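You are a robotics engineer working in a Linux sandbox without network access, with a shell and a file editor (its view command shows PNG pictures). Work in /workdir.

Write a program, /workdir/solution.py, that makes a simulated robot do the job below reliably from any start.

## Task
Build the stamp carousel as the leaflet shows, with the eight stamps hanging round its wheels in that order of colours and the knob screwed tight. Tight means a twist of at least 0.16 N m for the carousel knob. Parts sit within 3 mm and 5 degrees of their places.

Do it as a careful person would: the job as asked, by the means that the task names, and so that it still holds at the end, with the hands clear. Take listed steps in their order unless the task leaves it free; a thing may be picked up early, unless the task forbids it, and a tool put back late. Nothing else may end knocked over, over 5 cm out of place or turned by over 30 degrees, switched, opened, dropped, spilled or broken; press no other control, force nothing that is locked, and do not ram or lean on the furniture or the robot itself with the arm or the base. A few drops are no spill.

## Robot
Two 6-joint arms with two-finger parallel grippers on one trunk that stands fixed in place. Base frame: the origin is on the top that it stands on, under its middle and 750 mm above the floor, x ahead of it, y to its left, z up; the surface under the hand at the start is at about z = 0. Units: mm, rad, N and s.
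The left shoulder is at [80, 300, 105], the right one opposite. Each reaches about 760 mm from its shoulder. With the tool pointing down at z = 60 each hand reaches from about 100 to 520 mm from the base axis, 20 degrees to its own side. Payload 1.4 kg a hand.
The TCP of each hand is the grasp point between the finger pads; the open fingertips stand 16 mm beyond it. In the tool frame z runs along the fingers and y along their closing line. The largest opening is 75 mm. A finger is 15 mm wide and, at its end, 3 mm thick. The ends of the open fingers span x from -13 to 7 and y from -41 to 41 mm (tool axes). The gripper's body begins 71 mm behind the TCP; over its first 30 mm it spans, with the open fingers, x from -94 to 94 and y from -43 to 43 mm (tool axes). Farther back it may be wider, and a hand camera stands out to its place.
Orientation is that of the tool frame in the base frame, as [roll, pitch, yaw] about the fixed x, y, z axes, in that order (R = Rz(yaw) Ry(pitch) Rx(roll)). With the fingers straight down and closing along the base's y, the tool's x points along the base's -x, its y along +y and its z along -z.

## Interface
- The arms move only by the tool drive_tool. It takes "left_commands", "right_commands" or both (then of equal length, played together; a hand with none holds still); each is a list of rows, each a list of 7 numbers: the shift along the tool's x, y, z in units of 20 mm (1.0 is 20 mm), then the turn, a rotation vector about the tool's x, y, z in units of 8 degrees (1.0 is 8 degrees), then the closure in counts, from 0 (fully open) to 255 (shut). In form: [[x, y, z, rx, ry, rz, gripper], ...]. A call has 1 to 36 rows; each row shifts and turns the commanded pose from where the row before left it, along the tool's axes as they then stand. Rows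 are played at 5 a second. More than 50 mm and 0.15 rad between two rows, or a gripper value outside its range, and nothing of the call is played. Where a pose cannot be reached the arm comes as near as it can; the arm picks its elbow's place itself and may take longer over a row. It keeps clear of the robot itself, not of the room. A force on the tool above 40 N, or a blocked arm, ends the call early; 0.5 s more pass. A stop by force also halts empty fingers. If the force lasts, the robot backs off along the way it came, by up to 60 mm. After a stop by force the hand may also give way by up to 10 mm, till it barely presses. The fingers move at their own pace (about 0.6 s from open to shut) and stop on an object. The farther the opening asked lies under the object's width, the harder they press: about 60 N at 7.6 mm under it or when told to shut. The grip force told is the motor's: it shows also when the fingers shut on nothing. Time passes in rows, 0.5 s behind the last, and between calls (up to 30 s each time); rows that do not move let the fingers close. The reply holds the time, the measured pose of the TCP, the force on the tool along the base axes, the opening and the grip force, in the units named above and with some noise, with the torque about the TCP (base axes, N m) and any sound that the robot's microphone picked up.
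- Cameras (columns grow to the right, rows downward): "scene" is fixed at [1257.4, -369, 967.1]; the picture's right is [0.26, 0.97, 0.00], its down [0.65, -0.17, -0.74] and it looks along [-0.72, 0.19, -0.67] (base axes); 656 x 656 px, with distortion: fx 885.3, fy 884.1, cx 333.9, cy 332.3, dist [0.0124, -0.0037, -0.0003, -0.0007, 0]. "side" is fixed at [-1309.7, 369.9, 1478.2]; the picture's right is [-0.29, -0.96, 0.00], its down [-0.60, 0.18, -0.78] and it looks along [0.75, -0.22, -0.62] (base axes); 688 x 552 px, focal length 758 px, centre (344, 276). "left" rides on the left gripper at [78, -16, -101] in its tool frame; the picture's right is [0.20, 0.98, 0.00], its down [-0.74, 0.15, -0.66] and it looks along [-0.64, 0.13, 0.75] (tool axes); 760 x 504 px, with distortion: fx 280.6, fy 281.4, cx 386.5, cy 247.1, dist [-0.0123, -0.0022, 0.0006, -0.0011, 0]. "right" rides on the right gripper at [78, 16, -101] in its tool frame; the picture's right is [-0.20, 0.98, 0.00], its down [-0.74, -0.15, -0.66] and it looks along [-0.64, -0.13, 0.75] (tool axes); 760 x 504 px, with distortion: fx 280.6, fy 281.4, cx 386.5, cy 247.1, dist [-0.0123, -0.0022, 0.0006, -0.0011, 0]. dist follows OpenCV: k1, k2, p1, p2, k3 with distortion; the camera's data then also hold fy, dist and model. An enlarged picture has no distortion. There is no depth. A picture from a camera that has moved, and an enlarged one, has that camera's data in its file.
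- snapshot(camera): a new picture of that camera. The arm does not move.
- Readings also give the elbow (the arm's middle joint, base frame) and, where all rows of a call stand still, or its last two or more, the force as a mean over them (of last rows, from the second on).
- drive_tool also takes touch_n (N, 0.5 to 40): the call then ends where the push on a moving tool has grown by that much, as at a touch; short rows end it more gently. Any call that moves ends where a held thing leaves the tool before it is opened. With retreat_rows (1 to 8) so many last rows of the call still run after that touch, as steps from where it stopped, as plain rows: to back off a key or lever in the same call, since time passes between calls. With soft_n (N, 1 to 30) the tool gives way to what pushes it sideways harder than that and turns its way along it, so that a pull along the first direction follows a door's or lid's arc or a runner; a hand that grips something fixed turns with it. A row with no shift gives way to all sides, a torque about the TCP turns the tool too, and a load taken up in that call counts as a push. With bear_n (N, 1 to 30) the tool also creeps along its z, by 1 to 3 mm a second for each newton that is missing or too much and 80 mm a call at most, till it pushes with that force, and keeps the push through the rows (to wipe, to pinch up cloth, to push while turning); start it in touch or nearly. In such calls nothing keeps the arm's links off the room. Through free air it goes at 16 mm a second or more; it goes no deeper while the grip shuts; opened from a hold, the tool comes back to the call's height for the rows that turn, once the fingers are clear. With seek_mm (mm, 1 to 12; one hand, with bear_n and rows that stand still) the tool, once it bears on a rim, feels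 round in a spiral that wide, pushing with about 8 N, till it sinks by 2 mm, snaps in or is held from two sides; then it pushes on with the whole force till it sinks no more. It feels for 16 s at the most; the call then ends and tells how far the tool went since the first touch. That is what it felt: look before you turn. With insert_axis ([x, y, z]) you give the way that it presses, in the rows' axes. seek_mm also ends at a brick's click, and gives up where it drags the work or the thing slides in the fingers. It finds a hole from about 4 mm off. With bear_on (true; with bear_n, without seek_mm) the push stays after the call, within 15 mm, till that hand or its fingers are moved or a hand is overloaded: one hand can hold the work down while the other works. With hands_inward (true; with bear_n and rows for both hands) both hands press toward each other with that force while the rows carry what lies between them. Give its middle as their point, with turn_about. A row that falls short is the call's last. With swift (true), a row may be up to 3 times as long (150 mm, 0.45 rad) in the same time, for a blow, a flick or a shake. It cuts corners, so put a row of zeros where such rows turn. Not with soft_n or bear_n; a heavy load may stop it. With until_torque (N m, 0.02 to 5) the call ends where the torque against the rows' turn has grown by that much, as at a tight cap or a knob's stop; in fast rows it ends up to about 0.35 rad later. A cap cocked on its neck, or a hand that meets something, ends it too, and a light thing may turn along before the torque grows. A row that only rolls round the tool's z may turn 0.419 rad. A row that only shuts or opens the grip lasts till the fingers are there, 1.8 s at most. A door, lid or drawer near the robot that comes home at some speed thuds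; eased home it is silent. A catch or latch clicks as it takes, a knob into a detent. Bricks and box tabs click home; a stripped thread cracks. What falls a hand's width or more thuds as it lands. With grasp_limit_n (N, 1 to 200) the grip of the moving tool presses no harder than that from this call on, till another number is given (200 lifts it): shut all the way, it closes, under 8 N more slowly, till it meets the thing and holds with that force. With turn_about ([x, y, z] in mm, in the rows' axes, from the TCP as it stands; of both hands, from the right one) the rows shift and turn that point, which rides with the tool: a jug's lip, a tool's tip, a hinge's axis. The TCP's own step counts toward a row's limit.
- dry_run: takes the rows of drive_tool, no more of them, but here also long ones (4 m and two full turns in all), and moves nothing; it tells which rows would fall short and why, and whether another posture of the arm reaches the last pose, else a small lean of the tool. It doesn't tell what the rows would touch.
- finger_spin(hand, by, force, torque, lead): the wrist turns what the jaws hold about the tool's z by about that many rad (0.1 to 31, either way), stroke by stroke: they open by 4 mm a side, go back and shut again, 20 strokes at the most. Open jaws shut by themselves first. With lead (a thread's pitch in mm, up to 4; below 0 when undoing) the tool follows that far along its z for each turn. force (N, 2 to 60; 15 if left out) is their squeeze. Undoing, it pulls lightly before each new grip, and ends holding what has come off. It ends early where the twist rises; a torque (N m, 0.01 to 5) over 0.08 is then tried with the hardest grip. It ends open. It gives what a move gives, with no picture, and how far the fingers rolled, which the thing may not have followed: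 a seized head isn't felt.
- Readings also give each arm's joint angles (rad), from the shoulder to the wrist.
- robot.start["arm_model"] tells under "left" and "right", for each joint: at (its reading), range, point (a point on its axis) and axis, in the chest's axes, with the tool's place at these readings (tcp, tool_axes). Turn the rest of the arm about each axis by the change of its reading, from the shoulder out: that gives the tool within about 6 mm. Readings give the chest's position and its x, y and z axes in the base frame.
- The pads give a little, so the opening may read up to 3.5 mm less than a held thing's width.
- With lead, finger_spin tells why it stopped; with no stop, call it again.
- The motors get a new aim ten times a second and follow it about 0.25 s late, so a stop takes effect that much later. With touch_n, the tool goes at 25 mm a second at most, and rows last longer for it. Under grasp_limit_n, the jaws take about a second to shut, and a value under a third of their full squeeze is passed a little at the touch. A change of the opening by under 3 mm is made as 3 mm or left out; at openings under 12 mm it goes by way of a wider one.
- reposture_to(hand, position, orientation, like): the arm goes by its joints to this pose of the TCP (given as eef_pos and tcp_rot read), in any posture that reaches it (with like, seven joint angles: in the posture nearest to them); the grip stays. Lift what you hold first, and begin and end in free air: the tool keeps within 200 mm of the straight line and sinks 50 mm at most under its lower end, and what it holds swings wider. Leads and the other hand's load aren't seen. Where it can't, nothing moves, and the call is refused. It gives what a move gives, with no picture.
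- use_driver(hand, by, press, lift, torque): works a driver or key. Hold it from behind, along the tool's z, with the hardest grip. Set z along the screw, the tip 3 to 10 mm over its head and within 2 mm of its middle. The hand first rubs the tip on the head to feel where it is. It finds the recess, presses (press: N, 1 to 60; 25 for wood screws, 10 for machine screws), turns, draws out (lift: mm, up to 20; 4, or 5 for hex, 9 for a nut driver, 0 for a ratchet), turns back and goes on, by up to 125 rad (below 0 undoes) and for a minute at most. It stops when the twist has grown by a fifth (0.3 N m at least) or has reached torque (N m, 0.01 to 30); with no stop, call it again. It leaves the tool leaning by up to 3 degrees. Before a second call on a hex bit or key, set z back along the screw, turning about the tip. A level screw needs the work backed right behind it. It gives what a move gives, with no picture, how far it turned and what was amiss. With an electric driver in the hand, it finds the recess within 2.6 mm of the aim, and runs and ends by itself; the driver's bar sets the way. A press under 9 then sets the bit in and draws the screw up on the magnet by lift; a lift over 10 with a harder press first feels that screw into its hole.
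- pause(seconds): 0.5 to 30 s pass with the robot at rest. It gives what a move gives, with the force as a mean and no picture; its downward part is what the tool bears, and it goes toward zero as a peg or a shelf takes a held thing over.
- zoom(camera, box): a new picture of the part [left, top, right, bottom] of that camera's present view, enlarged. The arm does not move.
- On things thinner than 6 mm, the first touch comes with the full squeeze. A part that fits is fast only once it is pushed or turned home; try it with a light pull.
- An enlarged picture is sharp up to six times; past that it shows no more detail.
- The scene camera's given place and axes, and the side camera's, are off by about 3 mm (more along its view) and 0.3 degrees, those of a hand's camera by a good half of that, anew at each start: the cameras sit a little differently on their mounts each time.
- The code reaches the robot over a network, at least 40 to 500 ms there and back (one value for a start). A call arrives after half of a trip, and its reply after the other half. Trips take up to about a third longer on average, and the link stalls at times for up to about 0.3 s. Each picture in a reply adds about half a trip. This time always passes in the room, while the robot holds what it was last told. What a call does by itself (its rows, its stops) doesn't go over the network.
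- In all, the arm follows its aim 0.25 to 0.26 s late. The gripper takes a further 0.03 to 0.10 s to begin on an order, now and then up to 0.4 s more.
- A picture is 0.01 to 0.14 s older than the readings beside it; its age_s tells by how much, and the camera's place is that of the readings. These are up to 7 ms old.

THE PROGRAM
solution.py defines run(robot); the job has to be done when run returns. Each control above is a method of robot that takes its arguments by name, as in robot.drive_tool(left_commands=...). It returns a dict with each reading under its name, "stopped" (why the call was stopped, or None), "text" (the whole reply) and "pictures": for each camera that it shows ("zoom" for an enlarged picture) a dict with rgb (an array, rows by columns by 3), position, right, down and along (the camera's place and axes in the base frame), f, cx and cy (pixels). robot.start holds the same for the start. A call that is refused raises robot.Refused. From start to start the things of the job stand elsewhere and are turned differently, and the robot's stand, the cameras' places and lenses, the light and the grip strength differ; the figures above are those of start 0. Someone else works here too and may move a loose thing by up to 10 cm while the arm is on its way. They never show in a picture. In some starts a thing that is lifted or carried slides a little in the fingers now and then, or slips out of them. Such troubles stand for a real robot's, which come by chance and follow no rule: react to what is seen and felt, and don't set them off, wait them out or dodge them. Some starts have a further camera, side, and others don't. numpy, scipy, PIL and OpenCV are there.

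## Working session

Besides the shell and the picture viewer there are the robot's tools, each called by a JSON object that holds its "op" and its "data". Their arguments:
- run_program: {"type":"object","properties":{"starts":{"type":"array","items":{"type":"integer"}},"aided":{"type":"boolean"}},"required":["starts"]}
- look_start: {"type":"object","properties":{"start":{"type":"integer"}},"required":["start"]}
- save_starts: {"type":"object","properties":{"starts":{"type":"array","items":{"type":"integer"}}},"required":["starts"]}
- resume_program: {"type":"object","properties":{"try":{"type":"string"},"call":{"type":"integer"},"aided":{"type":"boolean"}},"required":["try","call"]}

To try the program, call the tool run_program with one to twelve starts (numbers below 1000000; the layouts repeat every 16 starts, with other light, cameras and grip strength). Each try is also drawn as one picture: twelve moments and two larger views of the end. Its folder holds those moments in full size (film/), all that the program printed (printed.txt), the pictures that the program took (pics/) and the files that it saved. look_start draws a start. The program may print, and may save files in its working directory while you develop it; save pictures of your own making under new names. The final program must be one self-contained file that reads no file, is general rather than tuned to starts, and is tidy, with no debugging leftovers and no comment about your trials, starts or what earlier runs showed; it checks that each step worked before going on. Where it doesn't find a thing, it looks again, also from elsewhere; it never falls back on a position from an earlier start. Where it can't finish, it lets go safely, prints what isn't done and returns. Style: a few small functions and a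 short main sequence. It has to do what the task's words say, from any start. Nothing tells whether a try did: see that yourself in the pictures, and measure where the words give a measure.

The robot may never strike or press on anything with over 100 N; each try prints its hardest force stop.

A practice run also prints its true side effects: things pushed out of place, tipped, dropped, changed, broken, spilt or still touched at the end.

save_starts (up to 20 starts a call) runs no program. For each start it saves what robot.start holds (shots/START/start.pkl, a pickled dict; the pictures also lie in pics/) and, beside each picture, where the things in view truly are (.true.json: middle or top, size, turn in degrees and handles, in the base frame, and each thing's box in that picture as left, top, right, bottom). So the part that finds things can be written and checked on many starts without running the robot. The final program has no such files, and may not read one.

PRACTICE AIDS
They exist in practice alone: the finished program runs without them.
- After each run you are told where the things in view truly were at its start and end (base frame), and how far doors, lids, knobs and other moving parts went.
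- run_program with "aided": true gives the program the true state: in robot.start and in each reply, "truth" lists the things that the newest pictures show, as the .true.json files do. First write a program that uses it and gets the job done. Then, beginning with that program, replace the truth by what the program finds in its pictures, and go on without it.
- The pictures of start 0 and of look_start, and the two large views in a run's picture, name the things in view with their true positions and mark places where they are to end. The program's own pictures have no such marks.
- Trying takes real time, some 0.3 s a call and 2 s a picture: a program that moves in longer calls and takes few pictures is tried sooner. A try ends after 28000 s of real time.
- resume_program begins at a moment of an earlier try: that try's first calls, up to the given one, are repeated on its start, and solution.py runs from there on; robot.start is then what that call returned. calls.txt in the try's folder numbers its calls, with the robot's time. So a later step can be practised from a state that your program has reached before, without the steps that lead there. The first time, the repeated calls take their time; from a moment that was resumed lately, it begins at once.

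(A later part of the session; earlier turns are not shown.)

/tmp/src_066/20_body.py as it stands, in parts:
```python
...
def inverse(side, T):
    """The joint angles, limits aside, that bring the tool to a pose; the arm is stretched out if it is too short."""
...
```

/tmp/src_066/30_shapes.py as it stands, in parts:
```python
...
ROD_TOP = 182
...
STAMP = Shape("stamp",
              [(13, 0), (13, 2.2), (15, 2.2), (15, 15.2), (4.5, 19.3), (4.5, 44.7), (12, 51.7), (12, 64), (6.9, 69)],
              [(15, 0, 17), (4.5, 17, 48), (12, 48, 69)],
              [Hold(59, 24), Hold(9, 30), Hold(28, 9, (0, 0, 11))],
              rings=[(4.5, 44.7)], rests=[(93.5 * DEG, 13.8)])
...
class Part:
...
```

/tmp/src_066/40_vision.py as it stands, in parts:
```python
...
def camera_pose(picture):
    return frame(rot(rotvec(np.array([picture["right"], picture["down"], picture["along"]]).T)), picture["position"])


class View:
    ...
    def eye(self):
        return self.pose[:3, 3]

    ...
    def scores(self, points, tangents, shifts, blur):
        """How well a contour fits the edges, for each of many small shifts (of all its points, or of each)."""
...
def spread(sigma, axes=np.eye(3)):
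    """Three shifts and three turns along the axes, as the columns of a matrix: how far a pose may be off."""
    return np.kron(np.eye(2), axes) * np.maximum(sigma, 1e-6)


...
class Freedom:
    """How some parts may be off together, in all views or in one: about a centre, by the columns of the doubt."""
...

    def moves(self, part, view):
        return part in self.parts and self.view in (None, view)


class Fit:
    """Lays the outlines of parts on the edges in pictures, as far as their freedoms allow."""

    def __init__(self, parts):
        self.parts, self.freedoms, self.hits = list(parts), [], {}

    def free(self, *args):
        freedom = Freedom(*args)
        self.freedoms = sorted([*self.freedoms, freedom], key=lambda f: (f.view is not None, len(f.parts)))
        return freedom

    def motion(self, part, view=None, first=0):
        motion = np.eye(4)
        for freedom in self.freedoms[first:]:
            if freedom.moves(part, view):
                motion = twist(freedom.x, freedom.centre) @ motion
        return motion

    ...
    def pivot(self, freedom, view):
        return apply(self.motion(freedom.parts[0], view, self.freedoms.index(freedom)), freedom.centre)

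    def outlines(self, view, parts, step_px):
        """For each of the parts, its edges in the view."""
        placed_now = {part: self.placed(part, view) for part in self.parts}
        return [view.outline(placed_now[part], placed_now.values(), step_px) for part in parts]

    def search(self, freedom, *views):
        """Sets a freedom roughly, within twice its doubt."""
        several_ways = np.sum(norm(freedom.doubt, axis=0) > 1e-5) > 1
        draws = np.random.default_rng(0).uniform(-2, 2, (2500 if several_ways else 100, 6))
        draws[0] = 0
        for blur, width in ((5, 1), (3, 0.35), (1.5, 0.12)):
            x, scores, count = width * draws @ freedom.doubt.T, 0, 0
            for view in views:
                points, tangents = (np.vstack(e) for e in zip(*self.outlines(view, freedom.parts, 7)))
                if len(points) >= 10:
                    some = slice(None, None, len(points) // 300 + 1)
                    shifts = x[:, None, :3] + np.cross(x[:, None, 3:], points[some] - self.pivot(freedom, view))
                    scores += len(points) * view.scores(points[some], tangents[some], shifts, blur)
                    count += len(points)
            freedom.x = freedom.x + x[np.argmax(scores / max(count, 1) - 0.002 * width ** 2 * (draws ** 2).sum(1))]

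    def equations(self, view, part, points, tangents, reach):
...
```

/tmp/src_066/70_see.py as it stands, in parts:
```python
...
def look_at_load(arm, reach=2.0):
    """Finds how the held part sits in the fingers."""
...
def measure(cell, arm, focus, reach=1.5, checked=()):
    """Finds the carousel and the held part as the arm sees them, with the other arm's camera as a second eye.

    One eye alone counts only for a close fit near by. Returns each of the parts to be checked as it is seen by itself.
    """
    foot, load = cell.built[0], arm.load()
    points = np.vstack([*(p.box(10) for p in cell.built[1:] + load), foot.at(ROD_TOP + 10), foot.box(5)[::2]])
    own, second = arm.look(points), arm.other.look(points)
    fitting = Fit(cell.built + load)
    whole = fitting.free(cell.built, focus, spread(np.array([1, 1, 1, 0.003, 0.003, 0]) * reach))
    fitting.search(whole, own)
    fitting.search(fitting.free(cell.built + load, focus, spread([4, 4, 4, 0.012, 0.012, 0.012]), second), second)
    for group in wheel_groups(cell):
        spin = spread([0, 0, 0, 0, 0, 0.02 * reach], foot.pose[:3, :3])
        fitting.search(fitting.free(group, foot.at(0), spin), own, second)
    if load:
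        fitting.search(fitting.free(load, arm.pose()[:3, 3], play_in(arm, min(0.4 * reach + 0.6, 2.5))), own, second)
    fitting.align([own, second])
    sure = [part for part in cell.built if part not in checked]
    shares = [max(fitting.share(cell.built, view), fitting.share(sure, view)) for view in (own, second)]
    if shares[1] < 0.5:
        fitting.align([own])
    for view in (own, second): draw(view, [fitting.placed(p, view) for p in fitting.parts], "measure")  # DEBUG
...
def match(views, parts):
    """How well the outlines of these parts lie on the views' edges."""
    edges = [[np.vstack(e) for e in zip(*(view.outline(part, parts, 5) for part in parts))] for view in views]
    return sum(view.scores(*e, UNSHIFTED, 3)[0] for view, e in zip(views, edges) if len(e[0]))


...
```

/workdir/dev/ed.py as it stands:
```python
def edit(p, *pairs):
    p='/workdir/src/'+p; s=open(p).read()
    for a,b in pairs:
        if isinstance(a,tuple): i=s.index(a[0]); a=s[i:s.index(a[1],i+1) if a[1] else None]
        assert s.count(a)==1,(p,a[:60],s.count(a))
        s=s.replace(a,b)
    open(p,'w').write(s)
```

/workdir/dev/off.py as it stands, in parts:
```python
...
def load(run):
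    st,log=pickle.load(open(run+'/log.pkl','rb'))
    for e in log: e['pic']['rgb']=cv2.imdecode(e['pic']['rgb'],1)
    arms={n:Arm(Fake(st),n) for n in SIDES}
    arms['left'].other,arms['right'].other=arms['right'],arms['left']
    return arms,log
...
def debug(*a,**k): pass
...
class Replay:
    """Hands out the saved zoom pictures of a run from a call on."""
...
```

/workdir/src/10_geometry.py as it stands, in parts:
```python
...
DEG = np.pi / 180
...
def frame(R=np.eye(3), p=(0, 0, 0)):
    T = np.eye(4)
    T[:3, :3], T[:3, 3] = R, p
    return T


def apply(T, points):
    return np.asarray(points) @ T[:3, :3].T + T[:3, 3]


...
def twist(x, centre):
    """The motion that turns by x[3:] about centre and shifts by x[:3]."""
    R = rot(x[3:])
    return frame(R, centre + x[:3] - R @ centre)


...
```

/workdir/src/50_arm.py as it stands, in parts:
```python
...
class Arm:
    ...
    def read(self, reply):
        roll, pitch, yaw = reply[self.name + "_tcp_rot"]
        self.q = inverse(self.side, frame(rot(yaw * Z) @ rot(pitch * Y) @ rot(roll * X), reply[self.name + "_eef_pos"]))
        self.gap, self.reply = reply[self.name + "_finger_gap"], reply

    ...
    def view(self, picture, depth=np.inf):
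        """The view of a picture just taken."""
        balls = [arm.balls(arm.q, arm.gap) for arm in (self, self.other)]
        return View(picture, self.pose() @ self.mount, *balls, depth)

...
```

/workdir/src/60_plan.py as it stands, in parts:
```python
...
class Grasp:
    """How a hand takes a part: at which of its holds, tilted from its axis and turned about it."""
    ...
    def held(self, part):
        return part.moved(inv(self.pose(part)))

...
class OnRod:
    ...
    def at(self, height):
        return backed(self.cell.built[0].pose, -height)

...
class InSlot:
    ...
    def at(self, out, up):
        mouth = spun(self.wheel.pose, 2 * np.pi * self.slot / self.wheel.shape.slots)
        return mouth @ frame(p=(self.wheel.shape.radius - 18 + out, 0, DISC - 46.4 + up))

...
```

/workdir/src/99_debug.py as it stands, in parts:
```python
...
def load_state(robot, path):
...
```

View /tmp/m.jpg

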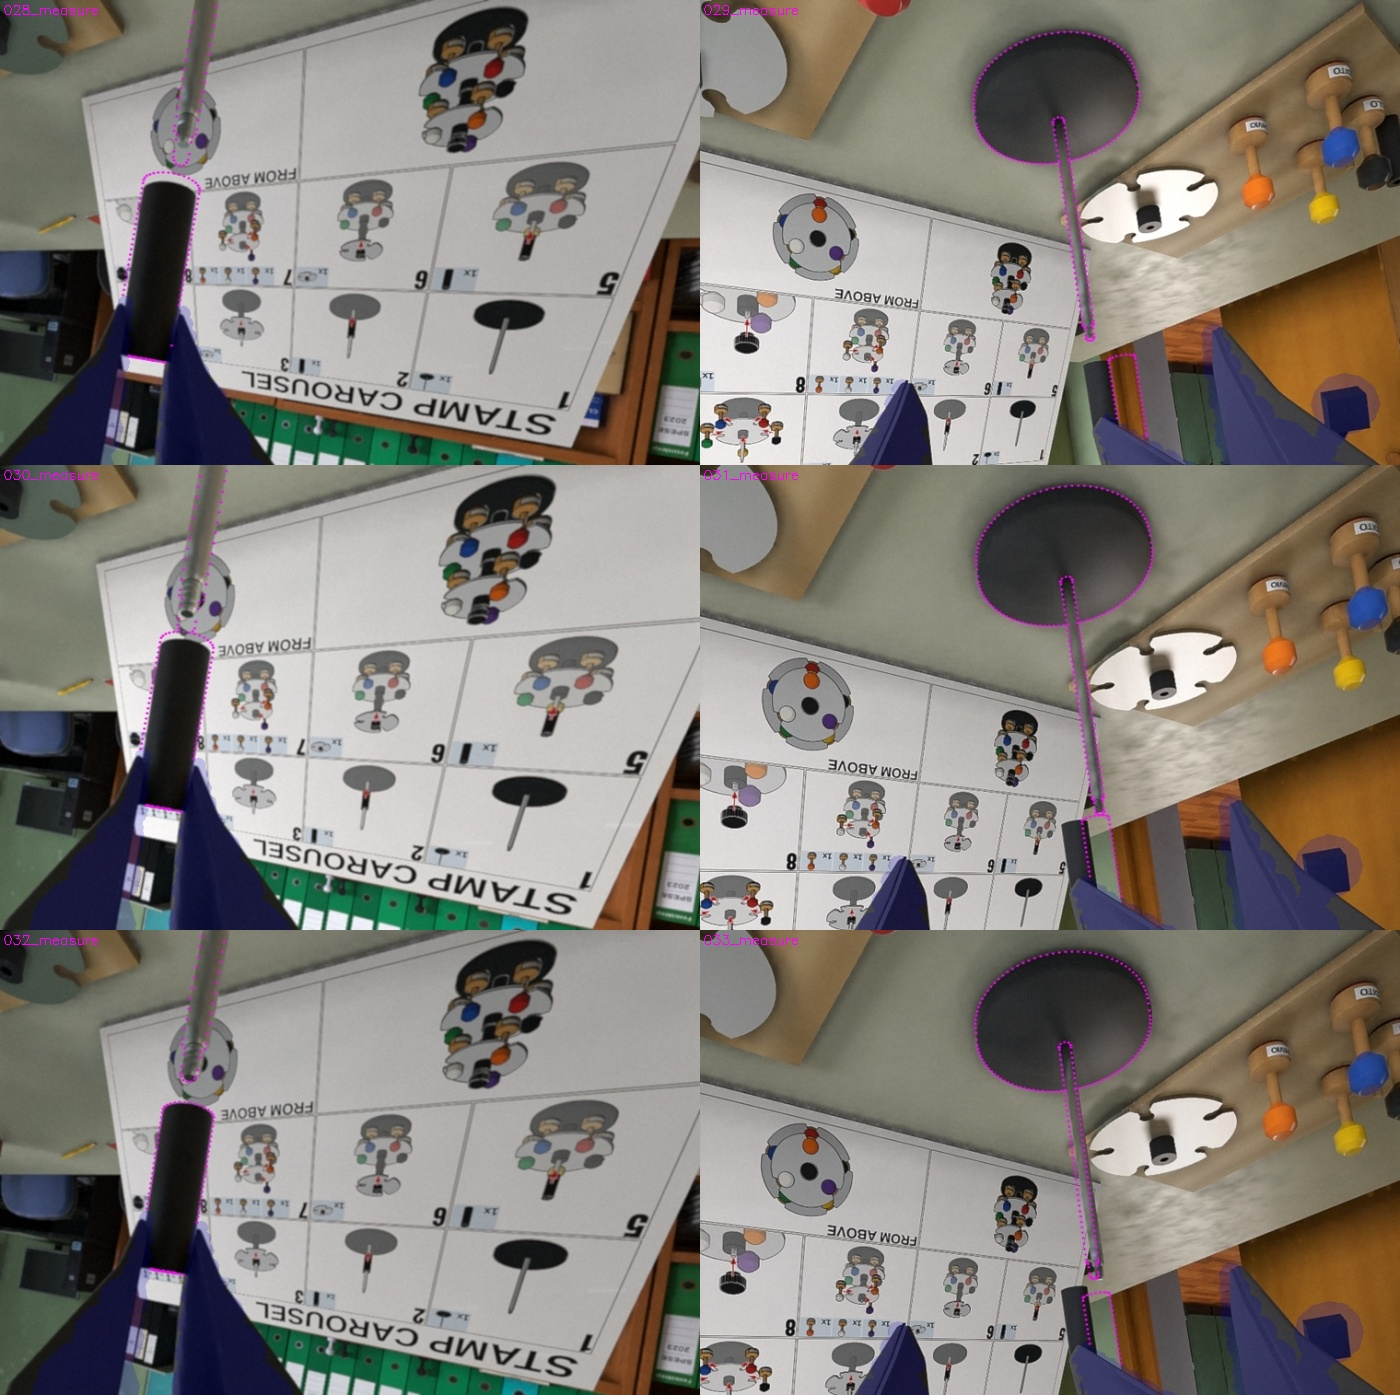

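```bash
cd /workdir && cat src/30_shapes.py | sed -n 1,179p; ls -d runs/0[5-7]*/ | while read d; do if [ -f $d/state_05.pkl ] && [ -d $d/pics ]; then echo -n "$(basename $d) "; fi; done; df -h /workdir | tail -1
```

```text
# ---------------------------------------------------------------- the parts

@dataclass(frozen=True)
class Hold:
    """Where the fingers can take a part."""
    height: float
    width: float
    on_pads: tuple = (0, 0, 8)      # where the part's axis then lies in the tool frame
    spare: float = 16               # how much wider the fingers open for it
    squeeze: float = 25             # N


class Shape:
    """A solid of revolution about z, given by its profile [radius, height] from the bottom up."""

    def __init__(self, name, profile, solids, holds=(), rings=(), rests=(), slots=0):
        self.name, self.profile = name, np.array(profile, float)
        self.solids = solids        # cylinders (radius, bottom, top) that enclose it
        self.holds = holds          # the first is for fitting it, the others for handing it over
        self.rings = rings          # further circles that show: bores and changes of colour
        self.radius, self.height = self.profile.max(0)
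        self.rests = [(0, self.height / 2), *rests]     # (tilt, height of its middle) at rest
        self.slots = slots
        self.sketches = {}

    def hides(self, points, eye):
        """Which points the shape hides from the eye, both in its own frame."""
        far = norm(points, axis=1).max(initial=0) + self.radius
        samples = points[:, None] + unit(eye - points)[:, None] * np.geomspace(0.5, far, 40)[:, None]
        heights = self.profile[:, 1] + 1e-4 * np.arange(len(self.profile))
        walls = [np.interp(samples[..., 2] + d, heights, self.profile[:, 0], left=0, right=0) for d in (-0.05, 0.05)]
        return (norm(samples[..., :2], axis=2) + 0.06 < np.minimum(*walls)).any(1)

    def contour(self, eye, step, with_slots=True):
        """Points and tangents of the edges seen from the eye."""
        corners = np.vstack([[0, 0], self.profile, [0, self.height]])
        walls, azimuth, distance = np.diff(corners, axis=0), bearing(eye), norm(eye[:2])
        with_slots = with_slots and self.slots
        edges = [self.slotted_rim(step)] if with_slots else []
        for i, (r, h) in enumerate([*self.profile, *self.rings]):
            a = np.linspace(0, 2 * np.pi, int(np.clip(2 * np.pi * r / step, 8, 120)), endpoint=False)
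            if i < len(self.profile):
                facing = [dh * (distance * np.cos(a) - r) > dr * (eye[2] - h) for dr, dh in walls[i:i + 2]]
                a = a[facing[0] != facing[1]]
            if with_slots and r == self.radius:
                a = a[(abs(np.sin((a + azimuth) * self.slots / 2)) * 2 * r / self.slots > 11) & (h == 0)]
            c, s = np.cos(a + azimuth), np.sin(a + azimuth)
            edges.append((np.c_[r * c, r * s, h + 0 * a], np.c_[-s, c, 0 * a]))
        for (r, h), (dr, dh) in zip(corners, walls):
            cosine = (r + dr / dh * (eye[2] - h)) / (distance + 1e-6) if dh > 0 else 2
            if abs(cosine) < 1:
                n = int(np.clip(np.hypot(dr, dh) / step, 1, 60))
                for out in (level(azimuth + np.arccos(cosine)), level(azimuth - np.arccos(cosine))):
                    wall = out * dr + dh * Z
                    along = (np.arange(n)[:, None] + 0.5) / n
                    edges.append((out * r + h * Z + along * wall, np.tile(unit(wall), (n, 1))))
        points, tangents = (np.vstack(e) for e in zip(*edges))
        seen = ~self.hides(points, eye)
        return points[seen], tangents[seen]

    def slotted_rim(self, step):
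        R = self.radius
        half = np.r_[R - 18 + 6.5 * np.exp(1j * np.linspace(np.pi, 0.93, 8)), R - 8 + 5.2j,
                     R * np.exp(1j * np.linspace(np.arcsin(10.25 / R), np.pi / self.slots, 14))]
        length = np.r_[0, np.cumsum(abs(np.diff(half)) * np.where(np.arange(len(half) - 1) < 9, 1.8, 1))]
        u = np.arange(0.5, length[-1], max(step, 1.5))
        p = np.interp(u, length, half)
        t = np.interp(u + 0.01, length, half) - p
        turns = np.exp(2j * np.pi * np.arange(self.slots) / self.slots)[:, None]
        p, t = ((np.r_[w, w.conj()] * turns).ravel() for w in (p, t / abs(t)))
        return np.c_[p.real, p.imag, np.full(len(p), DISC)], np.c_[t.real, t.imag, np.zeros(len(t))]

    def sketch(self, eye):
        """A coarse contour about the shape's middle, kept for each angle of view."""
        polar = round(np.arccos(eye[2] / norm(eye)) / 0.07)
        if polar not in self.sketches:
            middle = self.height / 2 * Z
            points, tangents = self.contour(middle + rot(0.07 * polar * Y) @ (350 * Z), 3 + self.radius / 12, False)
            self.sketches[polar] = points - middle, tangents
        turn = rot(bearing(eye) * Z).T
        return [v @ turn for v in self.sketches[polar]]


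def wheel_shape(name, radius, slots):
    return Shape(name, [(radius, 0), (radius, DISC), (12, DISC), (12, 22)], [(radius, 0, DISC), (12, DISC, 22)],
                 [Hold(17, 24)], rings=[(12, DISC), (4.3, 22)], slots=slots)


DISC = 4
ROD_TOP = 182
FOOT = Shape("foot", [(60, 0), (60, 10), (4, 16), (4, 171), (2.8, 172), (2.8, 180.5), (2, ROD_TOP)],
             [(60, 0, 16), (4, 16, ROD_TOP)], rings=[(4, 16)])
TUBE = Shape("tube", [(9, 0), (9, 55)], [(9, 0, 55)], [Hold(45, 18), Hold(10, 18, (0, 0, 11))],
             rings=[(4.3, 0), (4.3, 55)], rests=[(90 * DEG, 9)])
LARGE_WHEEL, SMALL_WHEEL = wheel_shape("large wheel", 70, 5), wheel_shape("small wheel", 56, 3)
STAMP = Shape("stamp",
              [(13, 0), (13, 2.2), (15, 2.2), (15, 15.2), (4.5, 19.3), (4.5, 44.7), (12, 51.7), (12, 64), (6.9, 69)],
              [(15, 0, 17), (4.5, 17, 48), (12, 48, 69)],
              [Hold(59, 24), Hold(9, 30), Hold(28, 9, (0, 0, 11))],
              rings=[(4.5, 44.7)], rests=[(93.5 * DEG, 13.8)])
KNOB = Shape("knob", [(7.8, 0), (7.8, 8.2), (14, 8.2), (14, 20.3), (8.5, 24)], [(7.8, 0, 8.2), (14, 8.2, 24)],
             [Hold(16, 28), Hold(2.5, 15.6, (3, 0, 12), spare=8)], rests=[(180 * DEG, 12), (90 * DEG, 14)])
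COLOURS = {"black": (0.39, 0.4, 0.36), "blue": (0.49, 0.81, 1.41), "green": (0.49, 1.4, 0.73),
           "orange": (1.89, 0.97, 0.31), "purple": (0.98, 0.68, 1.32), "red": (1.77, 0.52, 0.41),
           "white": (1.9, 1.83, 1.69), "yellow": (1.79, 1.46, 0.25)}    # red, green and blue, against the neck's wood


@dataclass(eq=False)
class Part:
    shape: Shape
    pose: np.ndarray
    name: str = ""
    colour: np.ndarray = None
    score: float = 0

    def at(self, height):
        return self.pose[:3, 3] + height * self.pose[:3, 2]

    def middle(self):
        return self.at(self.shape.height / 2)

    def upright(self):
        return self.pose[2, 2] > 0.7

    def lying(self):
        return abs(self.pose[2, 2]) <= 0.7

    def leaning(self):
        """Whether it stands askew, propped on something."""
        return 0.7 < abs(self.pose[2, 2]) < np.cos(2 * DEG)

    def floor(self):
        """The height of what it rests on."""
        return self.middle()[2] - min(self.shape.rests, key=lambda rest: abs(np.cos(rest[0]) - self.pose[2, 2]))[1]

    def site(self):
        return np.r_[self.middle()[:2], self.floor()]

    def cylinders(self):
        return [cylinder(self.pose, *solid) for solid in self.shape.solids]

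    def balls(self):
        """Balls that roughly fill it."""
        rows = []
        for radius, bottom, top in self.shape.solids:
            if radius > 20:
                rows += [[*(radius - 5) * level(a)[:2], top / 2, 5] for a in np.arange(24) * np.pi / 12]
            else:
                rows += [[0, 0, h, radius] for h in np.linspace(bottom + radius / 2, top - radius / 2, 4)]
        return placed(self.pose, np.array(rows))

    def hides(self, points, eye):
        """Which points lie behind its cylinders."""
        local = apply(inv(self.pose), points)
        ray = apply(inv(self.pose), eye) - local
        nearest = -(local[:, :2] * ray[:, :2]).sum(1) / (ray[:, :2] ** 2).sum(1)
        behind = np.zeros(len(points), bool)
        for radius, *ends in self.shape.solids:
            enter, leave = np.sort([(h - local[:, 2]) / (ray[:, 2] + 1e-9) for h in ends], axis=0).clip(0.004, 1)
            t = nearest.clip(enter, leave)[:, None]
            behind |= (leave > enter) & (norm((local + t * ray)[:, :2], axis=1) < radius)
        return behind

    def spine(self):
        return self.at(np.linspace(0, self.shape.height, 7)[:, None])

    def moved(self, motion):
        return Part(self.shape, motion @ self.pose, self.name, self.colour, self.score)

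    def turned(self, angle):
        return Part(self.shape, spun(self.pose, angle), self.name, self.colour, self.score)

    def flipped(self):
        return self.moved(twist(np.r_[0, 0, 0, np.pi * (Z if self.lying() else X)], self.middle()))

    def box(self, margin):
        """The corners of a box round it."""
        r = self.shape.radius + margin
        return apply(self.pose, list(product((-r, r), (-r, r), (-margin, self.shape.height + margin))))
052_start3010 052_start3015 052_start3017 052_start3018 052_start3023 055_start4006 055_start4008 055_start4013 055_start4014 059_start5008 059_start5009 059_start5011 059_start5012 059_start5014 059_start5019 061_start6002 061_start6004 061_start6005 061_start6007 061_start6009 061_start6013 061_start6015 062_start7011 063_start6010 063_start7008 063_start7009 063_start7010 063_start7014 063_start7016 063_start7019 063_start7022 065_start8001 065_start8004 065_start8007 065_start8009 065_start8010 065_start8011 065_start8012 065_start8014 068_start10004 068_start10009 068_start10011 068_start10013 068_start9020 068_start9021 071_start10000 071_start10001 071_start10002 071_start10007 071_start10008 071_start10012 071_start10014 071_start9020 /dev/vda        252G   16G   66G  19% /
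```

```bash
cd /workdir/dev && cat > ms.py <<'EOF'
"""Data set of the first measures of each step: mk -> /tmp/ms.pkl"""
from off import *
import re
class Pics:
    def __init__(s,files): s.files=list(files); s.last={}
    def zoom(s,camera,box):
        f=s.files.pop(0); p=json.load(open(f+'.json')); p['rgb']=cv2.imread(f+'.png')[...,::-1].copy(); return {'pictures':{'zoom':p}}
def q_of(arm,f):
    return inverse(arm.side,camera_pose(json.load(open(f+'.json')))@inv(arm.told_mount))
def cell_for(e,k=0):
    c=load_state(Pics([]),e['state']); arm=c.arms[e['arm']=='right']
    own,sec=e['measures'][k]
    arm.q,arm.other.q=q_of(arm,own),q_of(arm.other,sec)
    arm.gap,arm.other.gap=e['gap'],arm.other.opening
    for a in c.arms: a.unrest=0; a.robot=Pics([own if a is arm else sec]*3)
    if 'held' in e: arm.held=Part(globals()[e['shape']],e['held'].copy(),e['name'])
    return c,arm
def focus_of(c,arm):
    return arm.load()[0].at(40) if arm.held.shape is STAMP else c.built[0].at(ROD_TOP)
if __name__=='__main__':
    out=[]
    for run in sorted(glob.glob('/workdir/runs/0[5-7]*_start*')):
        if run<'/workdir/runs/059' or not os.path.exists(run+'/state_05.pkl'): continue
        text=open(run+'/debug.txt').read()
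        segs=re.split(r'^=== state (\S+) call (\d+).*$',text,flags=re.M)
        for tag,call,seg in zip(segs[1::3],segs[2::3],segs[3::3]):
            if not tag.isdigit() or tag=='14': continue
            files=Replay(run,int(call)+1).files; plans=[];loads=[];ms=[]
            for l in seg.splitlines():
                if l.startswith('plan '): plans.append(l)
                elif l.startswith('   outline points'): files.pop(0)
                elif l.startswith('load '): loads.append(files.pop(0))
                elif l.startswith('measure '): ms.append((files.pop(0),files.pop(0)))
                elif l.startswith(('TROUBLE','AGAIN')): break
            if len(plans)!=1 or len(loads)!=1 or not ms: continue
            m=re.match(r'plan (.*) [-\d.]+ (left|right) \((.*), (.*)\) (\S+) (\S+) (\w+)',plans[0])
            name=m[1]; shape={'tube':'TUBE','large wheel':'LARGE_WHEEL','small wheel':'SMALL_WHEEL','knob':'KNOB'}.get(name,'STAMP')
            e=dict(state=f'{run}/state_{tag}.pkl',arm=m[2],name=name,shape=shape,gap=float(m[4])-1.5,measures=ms,tag=tag,run=os.path.basename(run))
            c,arm=cell_for(e); sh=globals()[shape]
            g=Grasp(arm,sh.holds[0],float(m[5])*DEG,float(m[6])*DEG,m[7]=='True')
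            arm.held=g.held(Part(sh,np.eye(4),name)); arm.q=q_of(arm,loads[0]); arm.robot=Pics(loads)
            sc=look_at_load(arm); e['held']=arm.held.pose; e['tilt']=float(m[5])
            if sc>0.6: out.append(e)
        print(run,len(out),flush=True)
    pickle.dump(out,open('/workdir/dev/ms.pkl','wb'))
EOF
time python3 ms.py | tail -3
```

```text
/workdir/runs/071_start10012 354
/workdir/runs/071_start10014 365
/workdir/runs/071_start9020 373
real	1m16.629s
user	1m8.561s
sys	0m3.620s
```

```bash
cd /workdir && cp -r src /tmp/src_072 && cat > /tmp/e.py <<'EOF'
import sys; sys.path.insert(0,'/workdir/dev')
from ed import edit
edit('40_vision.py',
('''    def moves(self, part, view):
        return part in self.parts and self.view in (None, view)
''','''    def moves(self, part, view):
        return part in self.parts and self.view in (None, view)


class Parting(Freedom):
    """How some parts may be off from all the others; in its one view, these move the other way instead."""

    def moves(self, part, view):
        return (part in self.parts) - (view is self.view)
'''),
('''    def free(self, *args):
        freedom = Freedom(*args)
''','''    def free(self, *args, kind=Freedom):
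        freedom = kind(*args)
'''),
('''            if freedom.moves(part, view):
                motion = twist(freedom.x, freedom.centre) @ motion
''','''            if sign := freedom.moves(part, view):
                motion = twist(sign * freedom.x, freedom.centre) @ motion
'''),
('''            for view in views:
                points, tangents = (np.vstack(e) for e in zip(*self.outlines(view, freedom.parts, 7)))
                if len(points) >= 10:
                    some = slice(None, None, len(points) // 300 + 1)
                    shifts = x[:, None, :3] + np.cross(x[:, None, 3:], points[some] - self.pivot(freedom, view))
                    scores += len(points) * view.scores(points[some], tangents[some], shifts, blur)
''','''            for view in views:
                parts = [part for part in self.parts if freedom.moves(part, view)]
                points, tangents = (np.vstack(e) for e in zip(np.zeros((2, 0, 3)), *self.outlines(view, parts, 7)))
                if len(points) >= 10:
                    some = slice(None, None, len(points) // 300 + 1)
                    shifts = x[:, None, :3] + np.cross(x[:, None, 3:], points[some] - self.pivot(freedom, view))
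                    shifts *= freedom.moves(parts[0], view)
                    scores += len(points) * view.scores(points[some], tangents[some], shifts, blur)
'''))
edit('70_see.py',
('''    whole = fitting.free(cell.built, focus, spread(np.array([1, 1, 1, 0.003, 0.003, 0]) * reach))
    fitting.search(whole, own)
    fitting.search(fitting.free(cell.built + load, focus, spread([4, 4, 4, 0.012, 0.012, 0.012]), second), second)
''','''    fitting.search(fitting.free(cell.built + load, focus, spread([4, 4, 4, 0.012, 0.012, 0.012]), second), second)
    whole = fitting.free(cell.built, focus, spread(np.array([1, 1, 1, 0.003, 0.003, 0]) * reach), second, kind=Parting)
    fitting.search(whole, own, second)
'''))
EOF
python3 /tmp/e.py; cd dev; cat > ms2.py <<'EOF'
"""ms2.py variant part nparts kinds N: first measures from perturbed guesses"""
from ms import *
variant,part,nparts,kinds,N=sys.argv[1],int(sys.argv[2]),int(sys.argv[3]),sys.argv[4].split(','),int(sys.argv[5])
import off,ms
G=vars(off)
if variant=='old':
    for f in ('40_vision','70_see'): exec(open(f'/tmp/src_072/{f}.py').read(),G)
elif variant!='new': exec(open(f'/workdir/dev/var_{variant}.py').read(),G)
lines=[]
G['debug']=lambda *a,**k: lines.append(a) if a[0]=='measure' else None
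G['draw']=lambda *a,**k: None
D=pickle.load(open('ms.pkl','rb')); D=[(i,e) for i,e in enumerate(D) if e['shape'] in kinds]
if kinds==['STAMP']: D=D[::4]
res={}
for i,e in D[part::nparts]:
    rng=np.random.default_rng(i); res[i]=[]
    for k in range(N):
        c,arm=cell_for(e); d=rng.normal(0,2.5,3)*(k>0); G['move_all'](c.built,frame(p=d)); lines.clear()
        try:
            G['measure'](c,arm,focus_of(c,arm),4)
            pt=arm.load()[0].at(40 if e['shape']=='STAMP' else 0)
            res[i].append((apply(inv(c.built[0].pose),pt),lines[-1][2],len(lines)))
        except Trouble as t: res[i].append((None,lines[-1][2],len(lines)))
pickle.dump(res,open(f'/tmp/ms_{variant}_{kinds[0]}_{part}.pkl','wb'))
EOF
python3 -c "
import pickle,collections
D=pickle.load(open('ms.pkl','rb')); print(collections.Counter((e['shape']) for e in D))"
(time python3 ms2.py old 0 1 TUBE 5) 2>&1 | tail -4 & (time python3 ms2.py new 0 1 TUBE 5) 2>&1 | tail -4; wait
```

```text
Counter({'STAMP': 219, 'TUBE': 67, 'LARGE_WHEEL': 35, 'SMALL_WHEEL': 28, 'KNOB': 24})

real	2m57.245s
user	2m50.370s
sys	0m3.623s

real	3m6.676s
user	2m58.104s
sys	0m4.621s
```

```bash
cd /workdir/dev; cat > ms3.py <<'EOF'
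"""ms3.py kind variants...: how many results lie off the best-scoring one"""
import sys,pickle,glob,numpy as np
np.set_printoptions(precision=1,suppress=True,linewidth=200)
D=pickle.load(open('/workdir/dev/ms.pkl','rb'))
kind,vs=sys.argv[1],sys.argv[2:]
R={v:{} for v in vs}
for v in vs:
    for f in glob.glob(f'/tmp/ms_{v}_{kind}_*.pkl'): R[v].update(pickle.load(open(f,'rb')))
tot={v:[] for v in vs}
for i in sorted(R[vs[0]]):
    if not all(i in R[v] for v in vs): continue
    al=[r for v in vs for r in R[v][i] if r[0] is not None]
    if not al: print(i,'none'); continue
    top=max(r[1].sum() for r in al); best=np.median([r[0] for r in al if r[1].sum()>top-0.08],axis=0)
    errs={v:[np.linalg.norm(r[0]-best) if r[0] is not None else 99 for r in R[v][i]] for v in vs}
    for v in vs: tot[v]+=errs[v]
    if max(max(x) for x in errs.values())>3: print(i,D[i]['run'],D[i]['tag'],D[i]['arm'],D[i]['tilt'],best,round(top,2),*[f"{v}:{np.array(errs[v])}" for v in vs])
for v in vs:
    t=np.array(tot[v]); print(v,len(t),'>1.5:',(t>1.5).sum(),'>3:',(t>3).sum(),'>6:',(t>6).sum(),'trouble',(t==99).sum(),'median',np.median(t).round(2))
EOF
python3 ms3.py TUBE old new; (python3 ms2.py old 0 1 LARGE_WHEEL,SMALL_WHEEL,KNOB 4) 2>&1 | tail -4 & (python3 ms2.py new 0 1 LARGE_WHEEL,SMALL_WHEEL,KNOB 4) 2>&1 | tail -4; wait; python3 ms3.py LARGE_WHEEL old new
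```

```text
0 none
1 none
2 061_start6002 01 right 35.0 [  0.7   2.8 205.2] 3.64 old:[0.4 0.  0.6 5.9 0.9] new:[0.1 0.6 0.  0.  0. ]
14 061_start6004 01 left 40.0 [ -4.5  -0.3 202.5] 3.77 old:[ 0.1 10.8  0.   0.   0. ] new:[0.1 0.4 0.2 0.  0. ]
45 061_start6007 08 right 50.0 [ -1.5  -0.1 203.5] 3.57 old:[ 0.1  0.1  0.1  0.1 18.7] new:[0.  0.  0.1 0.1 0. ]
51 061_start6009 01 left 40.0 [ -3.7   1.5 200.3] 3.75 old:[8.4 9.7 2.  0.2 8.4] new:[0.  0.2 0.  0.1 0.1]
74 061_start6015 01 left 35.0 [ -0.6  -4.  204.1] 3.74 old:[9.2 7.2 9.4 0.1 0.3] new:[0.  0.  0.  0.1 0.1]
99 063_start6010 01 left 40.0 [ -2.1   1.3 202.4] 3.72 old:[6.3 0.1 4.3 0.4 4.2] new:[0.  0.2 0.1 0.  0.1]
157 063_start7016 01 left 45.0 [ -1.2  -3.1 205.8] 3.52 old:[0.1 7.7 0.1 0.2 0.2] new:[0.2 0.1 0.3 0.2 0.8]
201 none
213 065_start8012 01 left 50.0 [-28.3  -4.7 204.1] 3.58 old:[2.7 0.  0.4 0.2 0.2] new:[1.4 3.4 0.5 0.7 0.6]
221 068_start10004 01 left 40.0 [ -2.6  -3.  201.8] 3.64 old:[0.1 0.4 0.4 0.4 4.5] new:[0.2 0.4 0.2 0.4 0.3]
234 068_start10009 01 left 40.0 [ -1.3  -1.1 202.1] 3.69 old:[5.  0.4 0.1 0.4 0.4] new:[0.1 0.1 0.1 4.1 3.9]
244 068_start10011 01 left 35.0 [ -1.9  -0.5 205.6] 3.87 old:[12.1 12.3  0.1 13.  12.9] new:[0.1 0.  0.1 0.2 0.2]
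283 068_start9021 08 right 50.0 [ -2.6   2.7 211.1] 3.56 old:[6.8 4.3 6.5 0.7 8.9] new:[0.  0.  0.1 0.  0.1]
331 071_start10008 01 right 35.0 [ -2.5  -0.1 204.5] 3.77 old:[0.1 4.7 0.1 0.1 0.2] new:[0.1 0.2 0.3 0.3 0.1]
342 071_start10012 01 left 50.0 [ -2.7  -0.6 200.3] 3.66 old:[ 9.4 10.5  7.7  7.1  7.8] new:[0.  0.1 0.1 0.  0.1]
365 071_start9020 01 right 30.0 [  1.7   3.5 201.3] 3.75 old:[0.1 4.4 3.6 0.1 0.2] new:[0.2 0.  0.2 0.3 0. ]
old 320 >1.5: 35 >3: 31 >6: 22 trouble 0 median 0.12
new 320 >1.5: 7 >3: 3 >6: 0 trouble 0 median 0.12
111 063_start7008 02 right 40.0 [ -5.5   2.  195.7] 3.61 old:[0.  0.2 4.7 3.5] new:[0.  0.6 0.1 0.1]
222 068_start10004 02 left 35.0 [ -2.   -0.8 198.5] 3.66 old:[0.  0.  0.1 3.3] new:[0.1 0.2 0.1 0.1]
268 068_start9020 02 right 40.0 [ -3.4  -5.6 196.9] 3.66 old:[0.2 4.9 0.2 0.2] new:[0.1 0.2 0.1 0.1]
320 071_start10007 02 left 25.0 [ -3.3   2.4 191.9] 3.67 old:[0.  0.5 2.6 0.3] new:[1.3 1.5 3.2 3.2]
332 071_start10008 02 right 35.0 [ -5.8  -1.3 198. ] 3.69 old:[0.1 0.1 0.3 0.1] new:[0.1 0.2 4.9 0. ]
old 348 >1.5: 7 >3: 4 >6: 0 trouble 0 median 0.05
new 348 >1.5: 11 >3: 3 >6: 0 trouble 0 median 0.09
```

```bash
cd /workdir/dev; (python3 ms2.py old 0 1 STAMP 4) 2>&1 | tail -4 & (python3 ms2.py new 0 1 STAMP 4) 2>&1 | tail -4; wait; python3 ms3.py STAMP old new; python3 - <<'EOF'
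import pickle
D=pickle.load(open('ms.pkl','rb')); R=pickle.load(open('/tmp/ms_new_TUBE_0.pkl','rb'))
for i in (0,1,201): print(D[i]['run'],D[i]['tag'],R[i][0][1:],len(D[i]['measures']))
EOF
```

```text
276 068_start9020 12 left 50.0 [-61.5  56.6 162.2] 2.73 old:[99.   1.5 99.   1.5] new:[99.   4.6 99.   0. ]
old 220 >1.5: 3 >3: 2 >6: 2 trouble 2 median 0.03
new 220 >1.5: 3 >3: 3 >6: 2 trouble 2 median 0.05
059_start5008 08 (array([0.        , 0.        , 0.42222222, 0.        ]), 2) 4
059_start5012 01 (array([0.     , 0.     , 0.40625, 0.     ]), 2) 4
065_start8009 01 (array([0.09677419, 0.91561181, 0.98275862, 0.62686567]), 2) 1
```

```bash
cd /workdir/dev; grep -n -m3 -A6 "^measure" ../runs/065_start8009/debug.txt | cut -c1-170 | head -20; cat > ms4.py <<'EOF'
from ms import *
import off
G=vars(off); G['draw']=lambda *a,**k: None
lines=[]
G['debug']=lambda *a,**k: lines.append(a) if a[0]=='measure' else None
run='/workdir/runs/071_start10012'
fs=Replay(run,131).files
for k in (0,2,4,6):
  for reach in (4,7,10):
    e=dict(state=run+'/state_trouble0.pkl',arm='left',gap=16.4,measures=[(fs[2*k],fs[2*k+1])])
    c,arm=cell_for(e); before=apply(inv(c.built[0].pose),arm.load()[0].at(0))
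    try: measure(c,arm,focus_of(c,arm),reach)
    except Trouble as t: print(t)
    print(k,reach,before,apply(inv(c.built[0].pose),arm.load()[0].at(0)),lines[-1][2])
EOF
python3 ms4.py
```

```text
80:measure left [0.14 0.   0.97 0.  ] [ 3.9 -4.3  8.7  0.  -0.   0. ] [-0.1 -0.   0.  -0.  -0.1 -0. ] [0. 0. 0. 0. 0. 0.]
81-   truth carousel[324, 116, 91]t0y-80 spacer[365, 66, 228]t1y-43
82-AGAIN [np.float64(0.16666666666666666), np.float64(0.02857142857142857)]
83:measure left [0.14 0.   0.97 0.  ] [ 3.5 -4.1  9.1  0.1 -0.1  0. ] [-0.1 -0.   0.1 -0.  -0.1 -0. ] [0. 0. 0. 0. 0. 0.]
84-   truth carousel[324, 116, 91]t0y-80 spacer[365, 66, 229]t1y-43
85-TROUBLE the carousel is not where it was 103
86-=== state trouble0 call 103 time 195.5 189.4 real 300
87-route left 1 40.48
88-route right 1 88.06
89-carousel [-44  52   0] 1.59
90:measure right [0.87 0.85 0.   0.  ] [ 0.3 -0.5 -3.   0.1  0.2  0. ] [2.1 1.5 1.  0.  0.7 0. ]
91-   truth carousel[324, 116, 91]t0y-80
92-route left 1 86.97
93-route right 1 88.05
94-load left 0.99 [ 0.05 -0.05 -0.1 ] [ 0.   -0.13  0.01]
95-route left 1 40.49
96-measure left [0.87 0.87 0.99 0.58] [ 1.7  1.4  2.5 -0.3  0.3 -0. ] [ 0.1 -0.1 -0.  -0.  -0.1 -0. ] [-0.6  2.8 -8.2 -0.2  0.3  0. ]
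0 4 [  7.54  -3.76 182.64] [ -1.12   1.42 189.23] [0.77 0.94 0.96 0.47]
0 7 [  7.54  -3.76 182.64] [ -2.09   2.91 190.03] [0.83 0.94 0.98 0.48]
0 10 [  7.54  -3.76 182.64] [-17.73  11.51 192.84] [0.54 0.94 0.98 0.75]
2 4 [  2.97  -1.7  184.04] [ -2.84   2.27 188.43] [0.69 0.92 0.97 0.7 ]
2 7 [  2.97  -1.7  184.04] [ -5.41   3.64 195.2 ] [0.69 0.93 0.97 0.82]
2 10 [  2.97  -1.7  184.04] [-17.8   10.08 193.87] [0.59 0.92 0.97 0.61]
4 4 [  4.64  -0.12 185.02] [ -4.34   4.91 188.9 ] [0.76 0.92 0.96 0.69]
4 7 [  4.64  -0.12 185.02] [ -5.     4.52 194.52] [0.71 0.93 0.96 0.71]
the carousel is not where it was
4 10 [  4.64  -0.12 185.02] [  4.64  -0.12 185.02] [0.46 0.92 0.96 0.78]
6 4 [  4.42   0.05 184.45] [ -4.09   4.87 193.88] [0.78 0.95 0.98 0.74]
6 7 [  4.42   0.05 184.45] [ -2.01   3.41 194.59] [0.67 0.94 0.98 0.7 ]
6 10 [  4.42   0.05 184.45] [ -2.11   3.36 195.24] [0.66 0.94 0.98 0.76]
```

```bash
cd /workdir/dev; cat > ms5.py <<'EOF'
"""sequences of measures"""
from ms import *
variant=sys.argv[1]
import off
G=vars(off)
if variant=='old':
    for f in ('40_vision','70_see'): exec(open(f'/tmp/src_072/{f}.py').read(),G)
lines=[]
G['debug']=lambda *a,**k: lines.append(a) if a[0]=='measure' else None
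G['draw']=lambda *a,**k: None
D=pickle.load(open('ms.pkl','rb')); D=[(i,e) for i,e in enumerate(D) if e['run']>='068' and (e['shape']!='STAMP' or i%3==0)]
res={}
for i,e in D:
    c,arm=cell_for(e); res[i]=[]
    for k,(own,sec) in enumerate(e['measures'][:-1][:4]):
        arm.q,arm.other.q=q_of(arm,own),q_of(arm.other,sec)
        for a in c.arms: a.robot=Pics([own if a is arm else sec]*3)
        try:
            G['measure'](c,arm,focus_of(c,arm),1.5 if k else 4)
            pt=arm.load()[0].at(40 if e['shape']=='STAMP' else 0)
            res[i].append((apply(inv(c.built[0].pose),pt),lines[-1][2],len(lines)))
        except Trouble as t: res[i].append((None,lines[-1][2],len(lines)))
pickle.dump(res,open(f'/tmp/seq_{variant}.pkl','wb'))
EOF
python3 ms5.py old & python3 ms5.py new; wait; python3 - <<'EOF'
import pickle,numpy as np
np.set_printoptions(precision=2,suppress=True,linewidth=200)
D=pickle.load(open('ms.pkl','rb')); A,B=(pickle.load(open(f'/tmp/seq_{v}.pkl','rb')) for v in ('old','new'))
ds=[];sa=[];sb=[]
for i in A:
    for k,(a,b) in enumerate(zip(A[i],B[i])):
        d=np.linalg.norm(a[0]-b[0]) if a[0] is not None and b[0] is not None else 99
        ds.append(d); sa.append(a[1]); sb.append(b[1])
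        if d>1: print(i,D[i]['run'],D[i]['tag'],k,round(d,1),a[0],a[1],b[0],b[1])
print(len(ds),np.median(ds),np.mean(sa,0),np.mean(sb,0))
EOF
```

```text
234 068_start10009 01 0 4.9 [ -4.78   0.42 205.36] [0.77 0.96 0.97 0.13] [ -1.37  -1.06 202.17] [0.89 0.95 0.99 0.85]
234 068_start10009 01 1 1.5 [ -1.79  -0.18 186.87] [0.84 0.95 0.98 0.82] [ -1.55  -0.35 185.36] [0.94 0.98 0.98 0.8 ]
244 068_start10011 01 0 12.1 [-11.19   1.66 213.06] [0.92 0.92 1.   0.56] [ -1.85  -0.45 205.59] [0.92 0.94 1.   1.  ]
244 068_start10011 01 1 10.1 [ -0.14  -1.06 187.54] [0.96 0.91 0.97 0.12] [  7.55  -2.73 181.21] [0.93 0.96 0.97 0.93]
244 068_start10011 01 2 4.8 [  8.09  -2.53 183.44] [0.89 0.93 0.83 0.53] [  9.3   -2.73 178.81] [0.83 0.96 0.89 0.57]
244 068_start10011 01 3 2.4 [ -0.25   0.68 183.43] [0.88 0.93 0.84 0.61] [ -0.39   0.75 181.03] [0.93 0.95 0.91 0.93]
283 068_start9021 08 0 6.8 [ -2.82   2.96 217.88] [0.79 0.86 1.   0.53] [ -2.63   2.67 211.08] [0.87 0.87 1.   0.81]
320 071_start10007 02 0 1.3 [ -3.3    2.37 191.9 ] [0.97 0.92 0.9  0.89] [ -4.17   1.43 192.2 ] [0.93 0.88 0.9  0.6 ]
342 071_start10012 01 0 9.4 [-10.73   4.25 201.64] [0.7  0.92 0.98 0.65] [ -2.7   -0.55 200.31] [0.77 0.94 0.98 0.92]
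309 0.10720745938965581 [0.86 0.85 0.89 0.8 ] [0.86 0.85 0.89 0.81]
```

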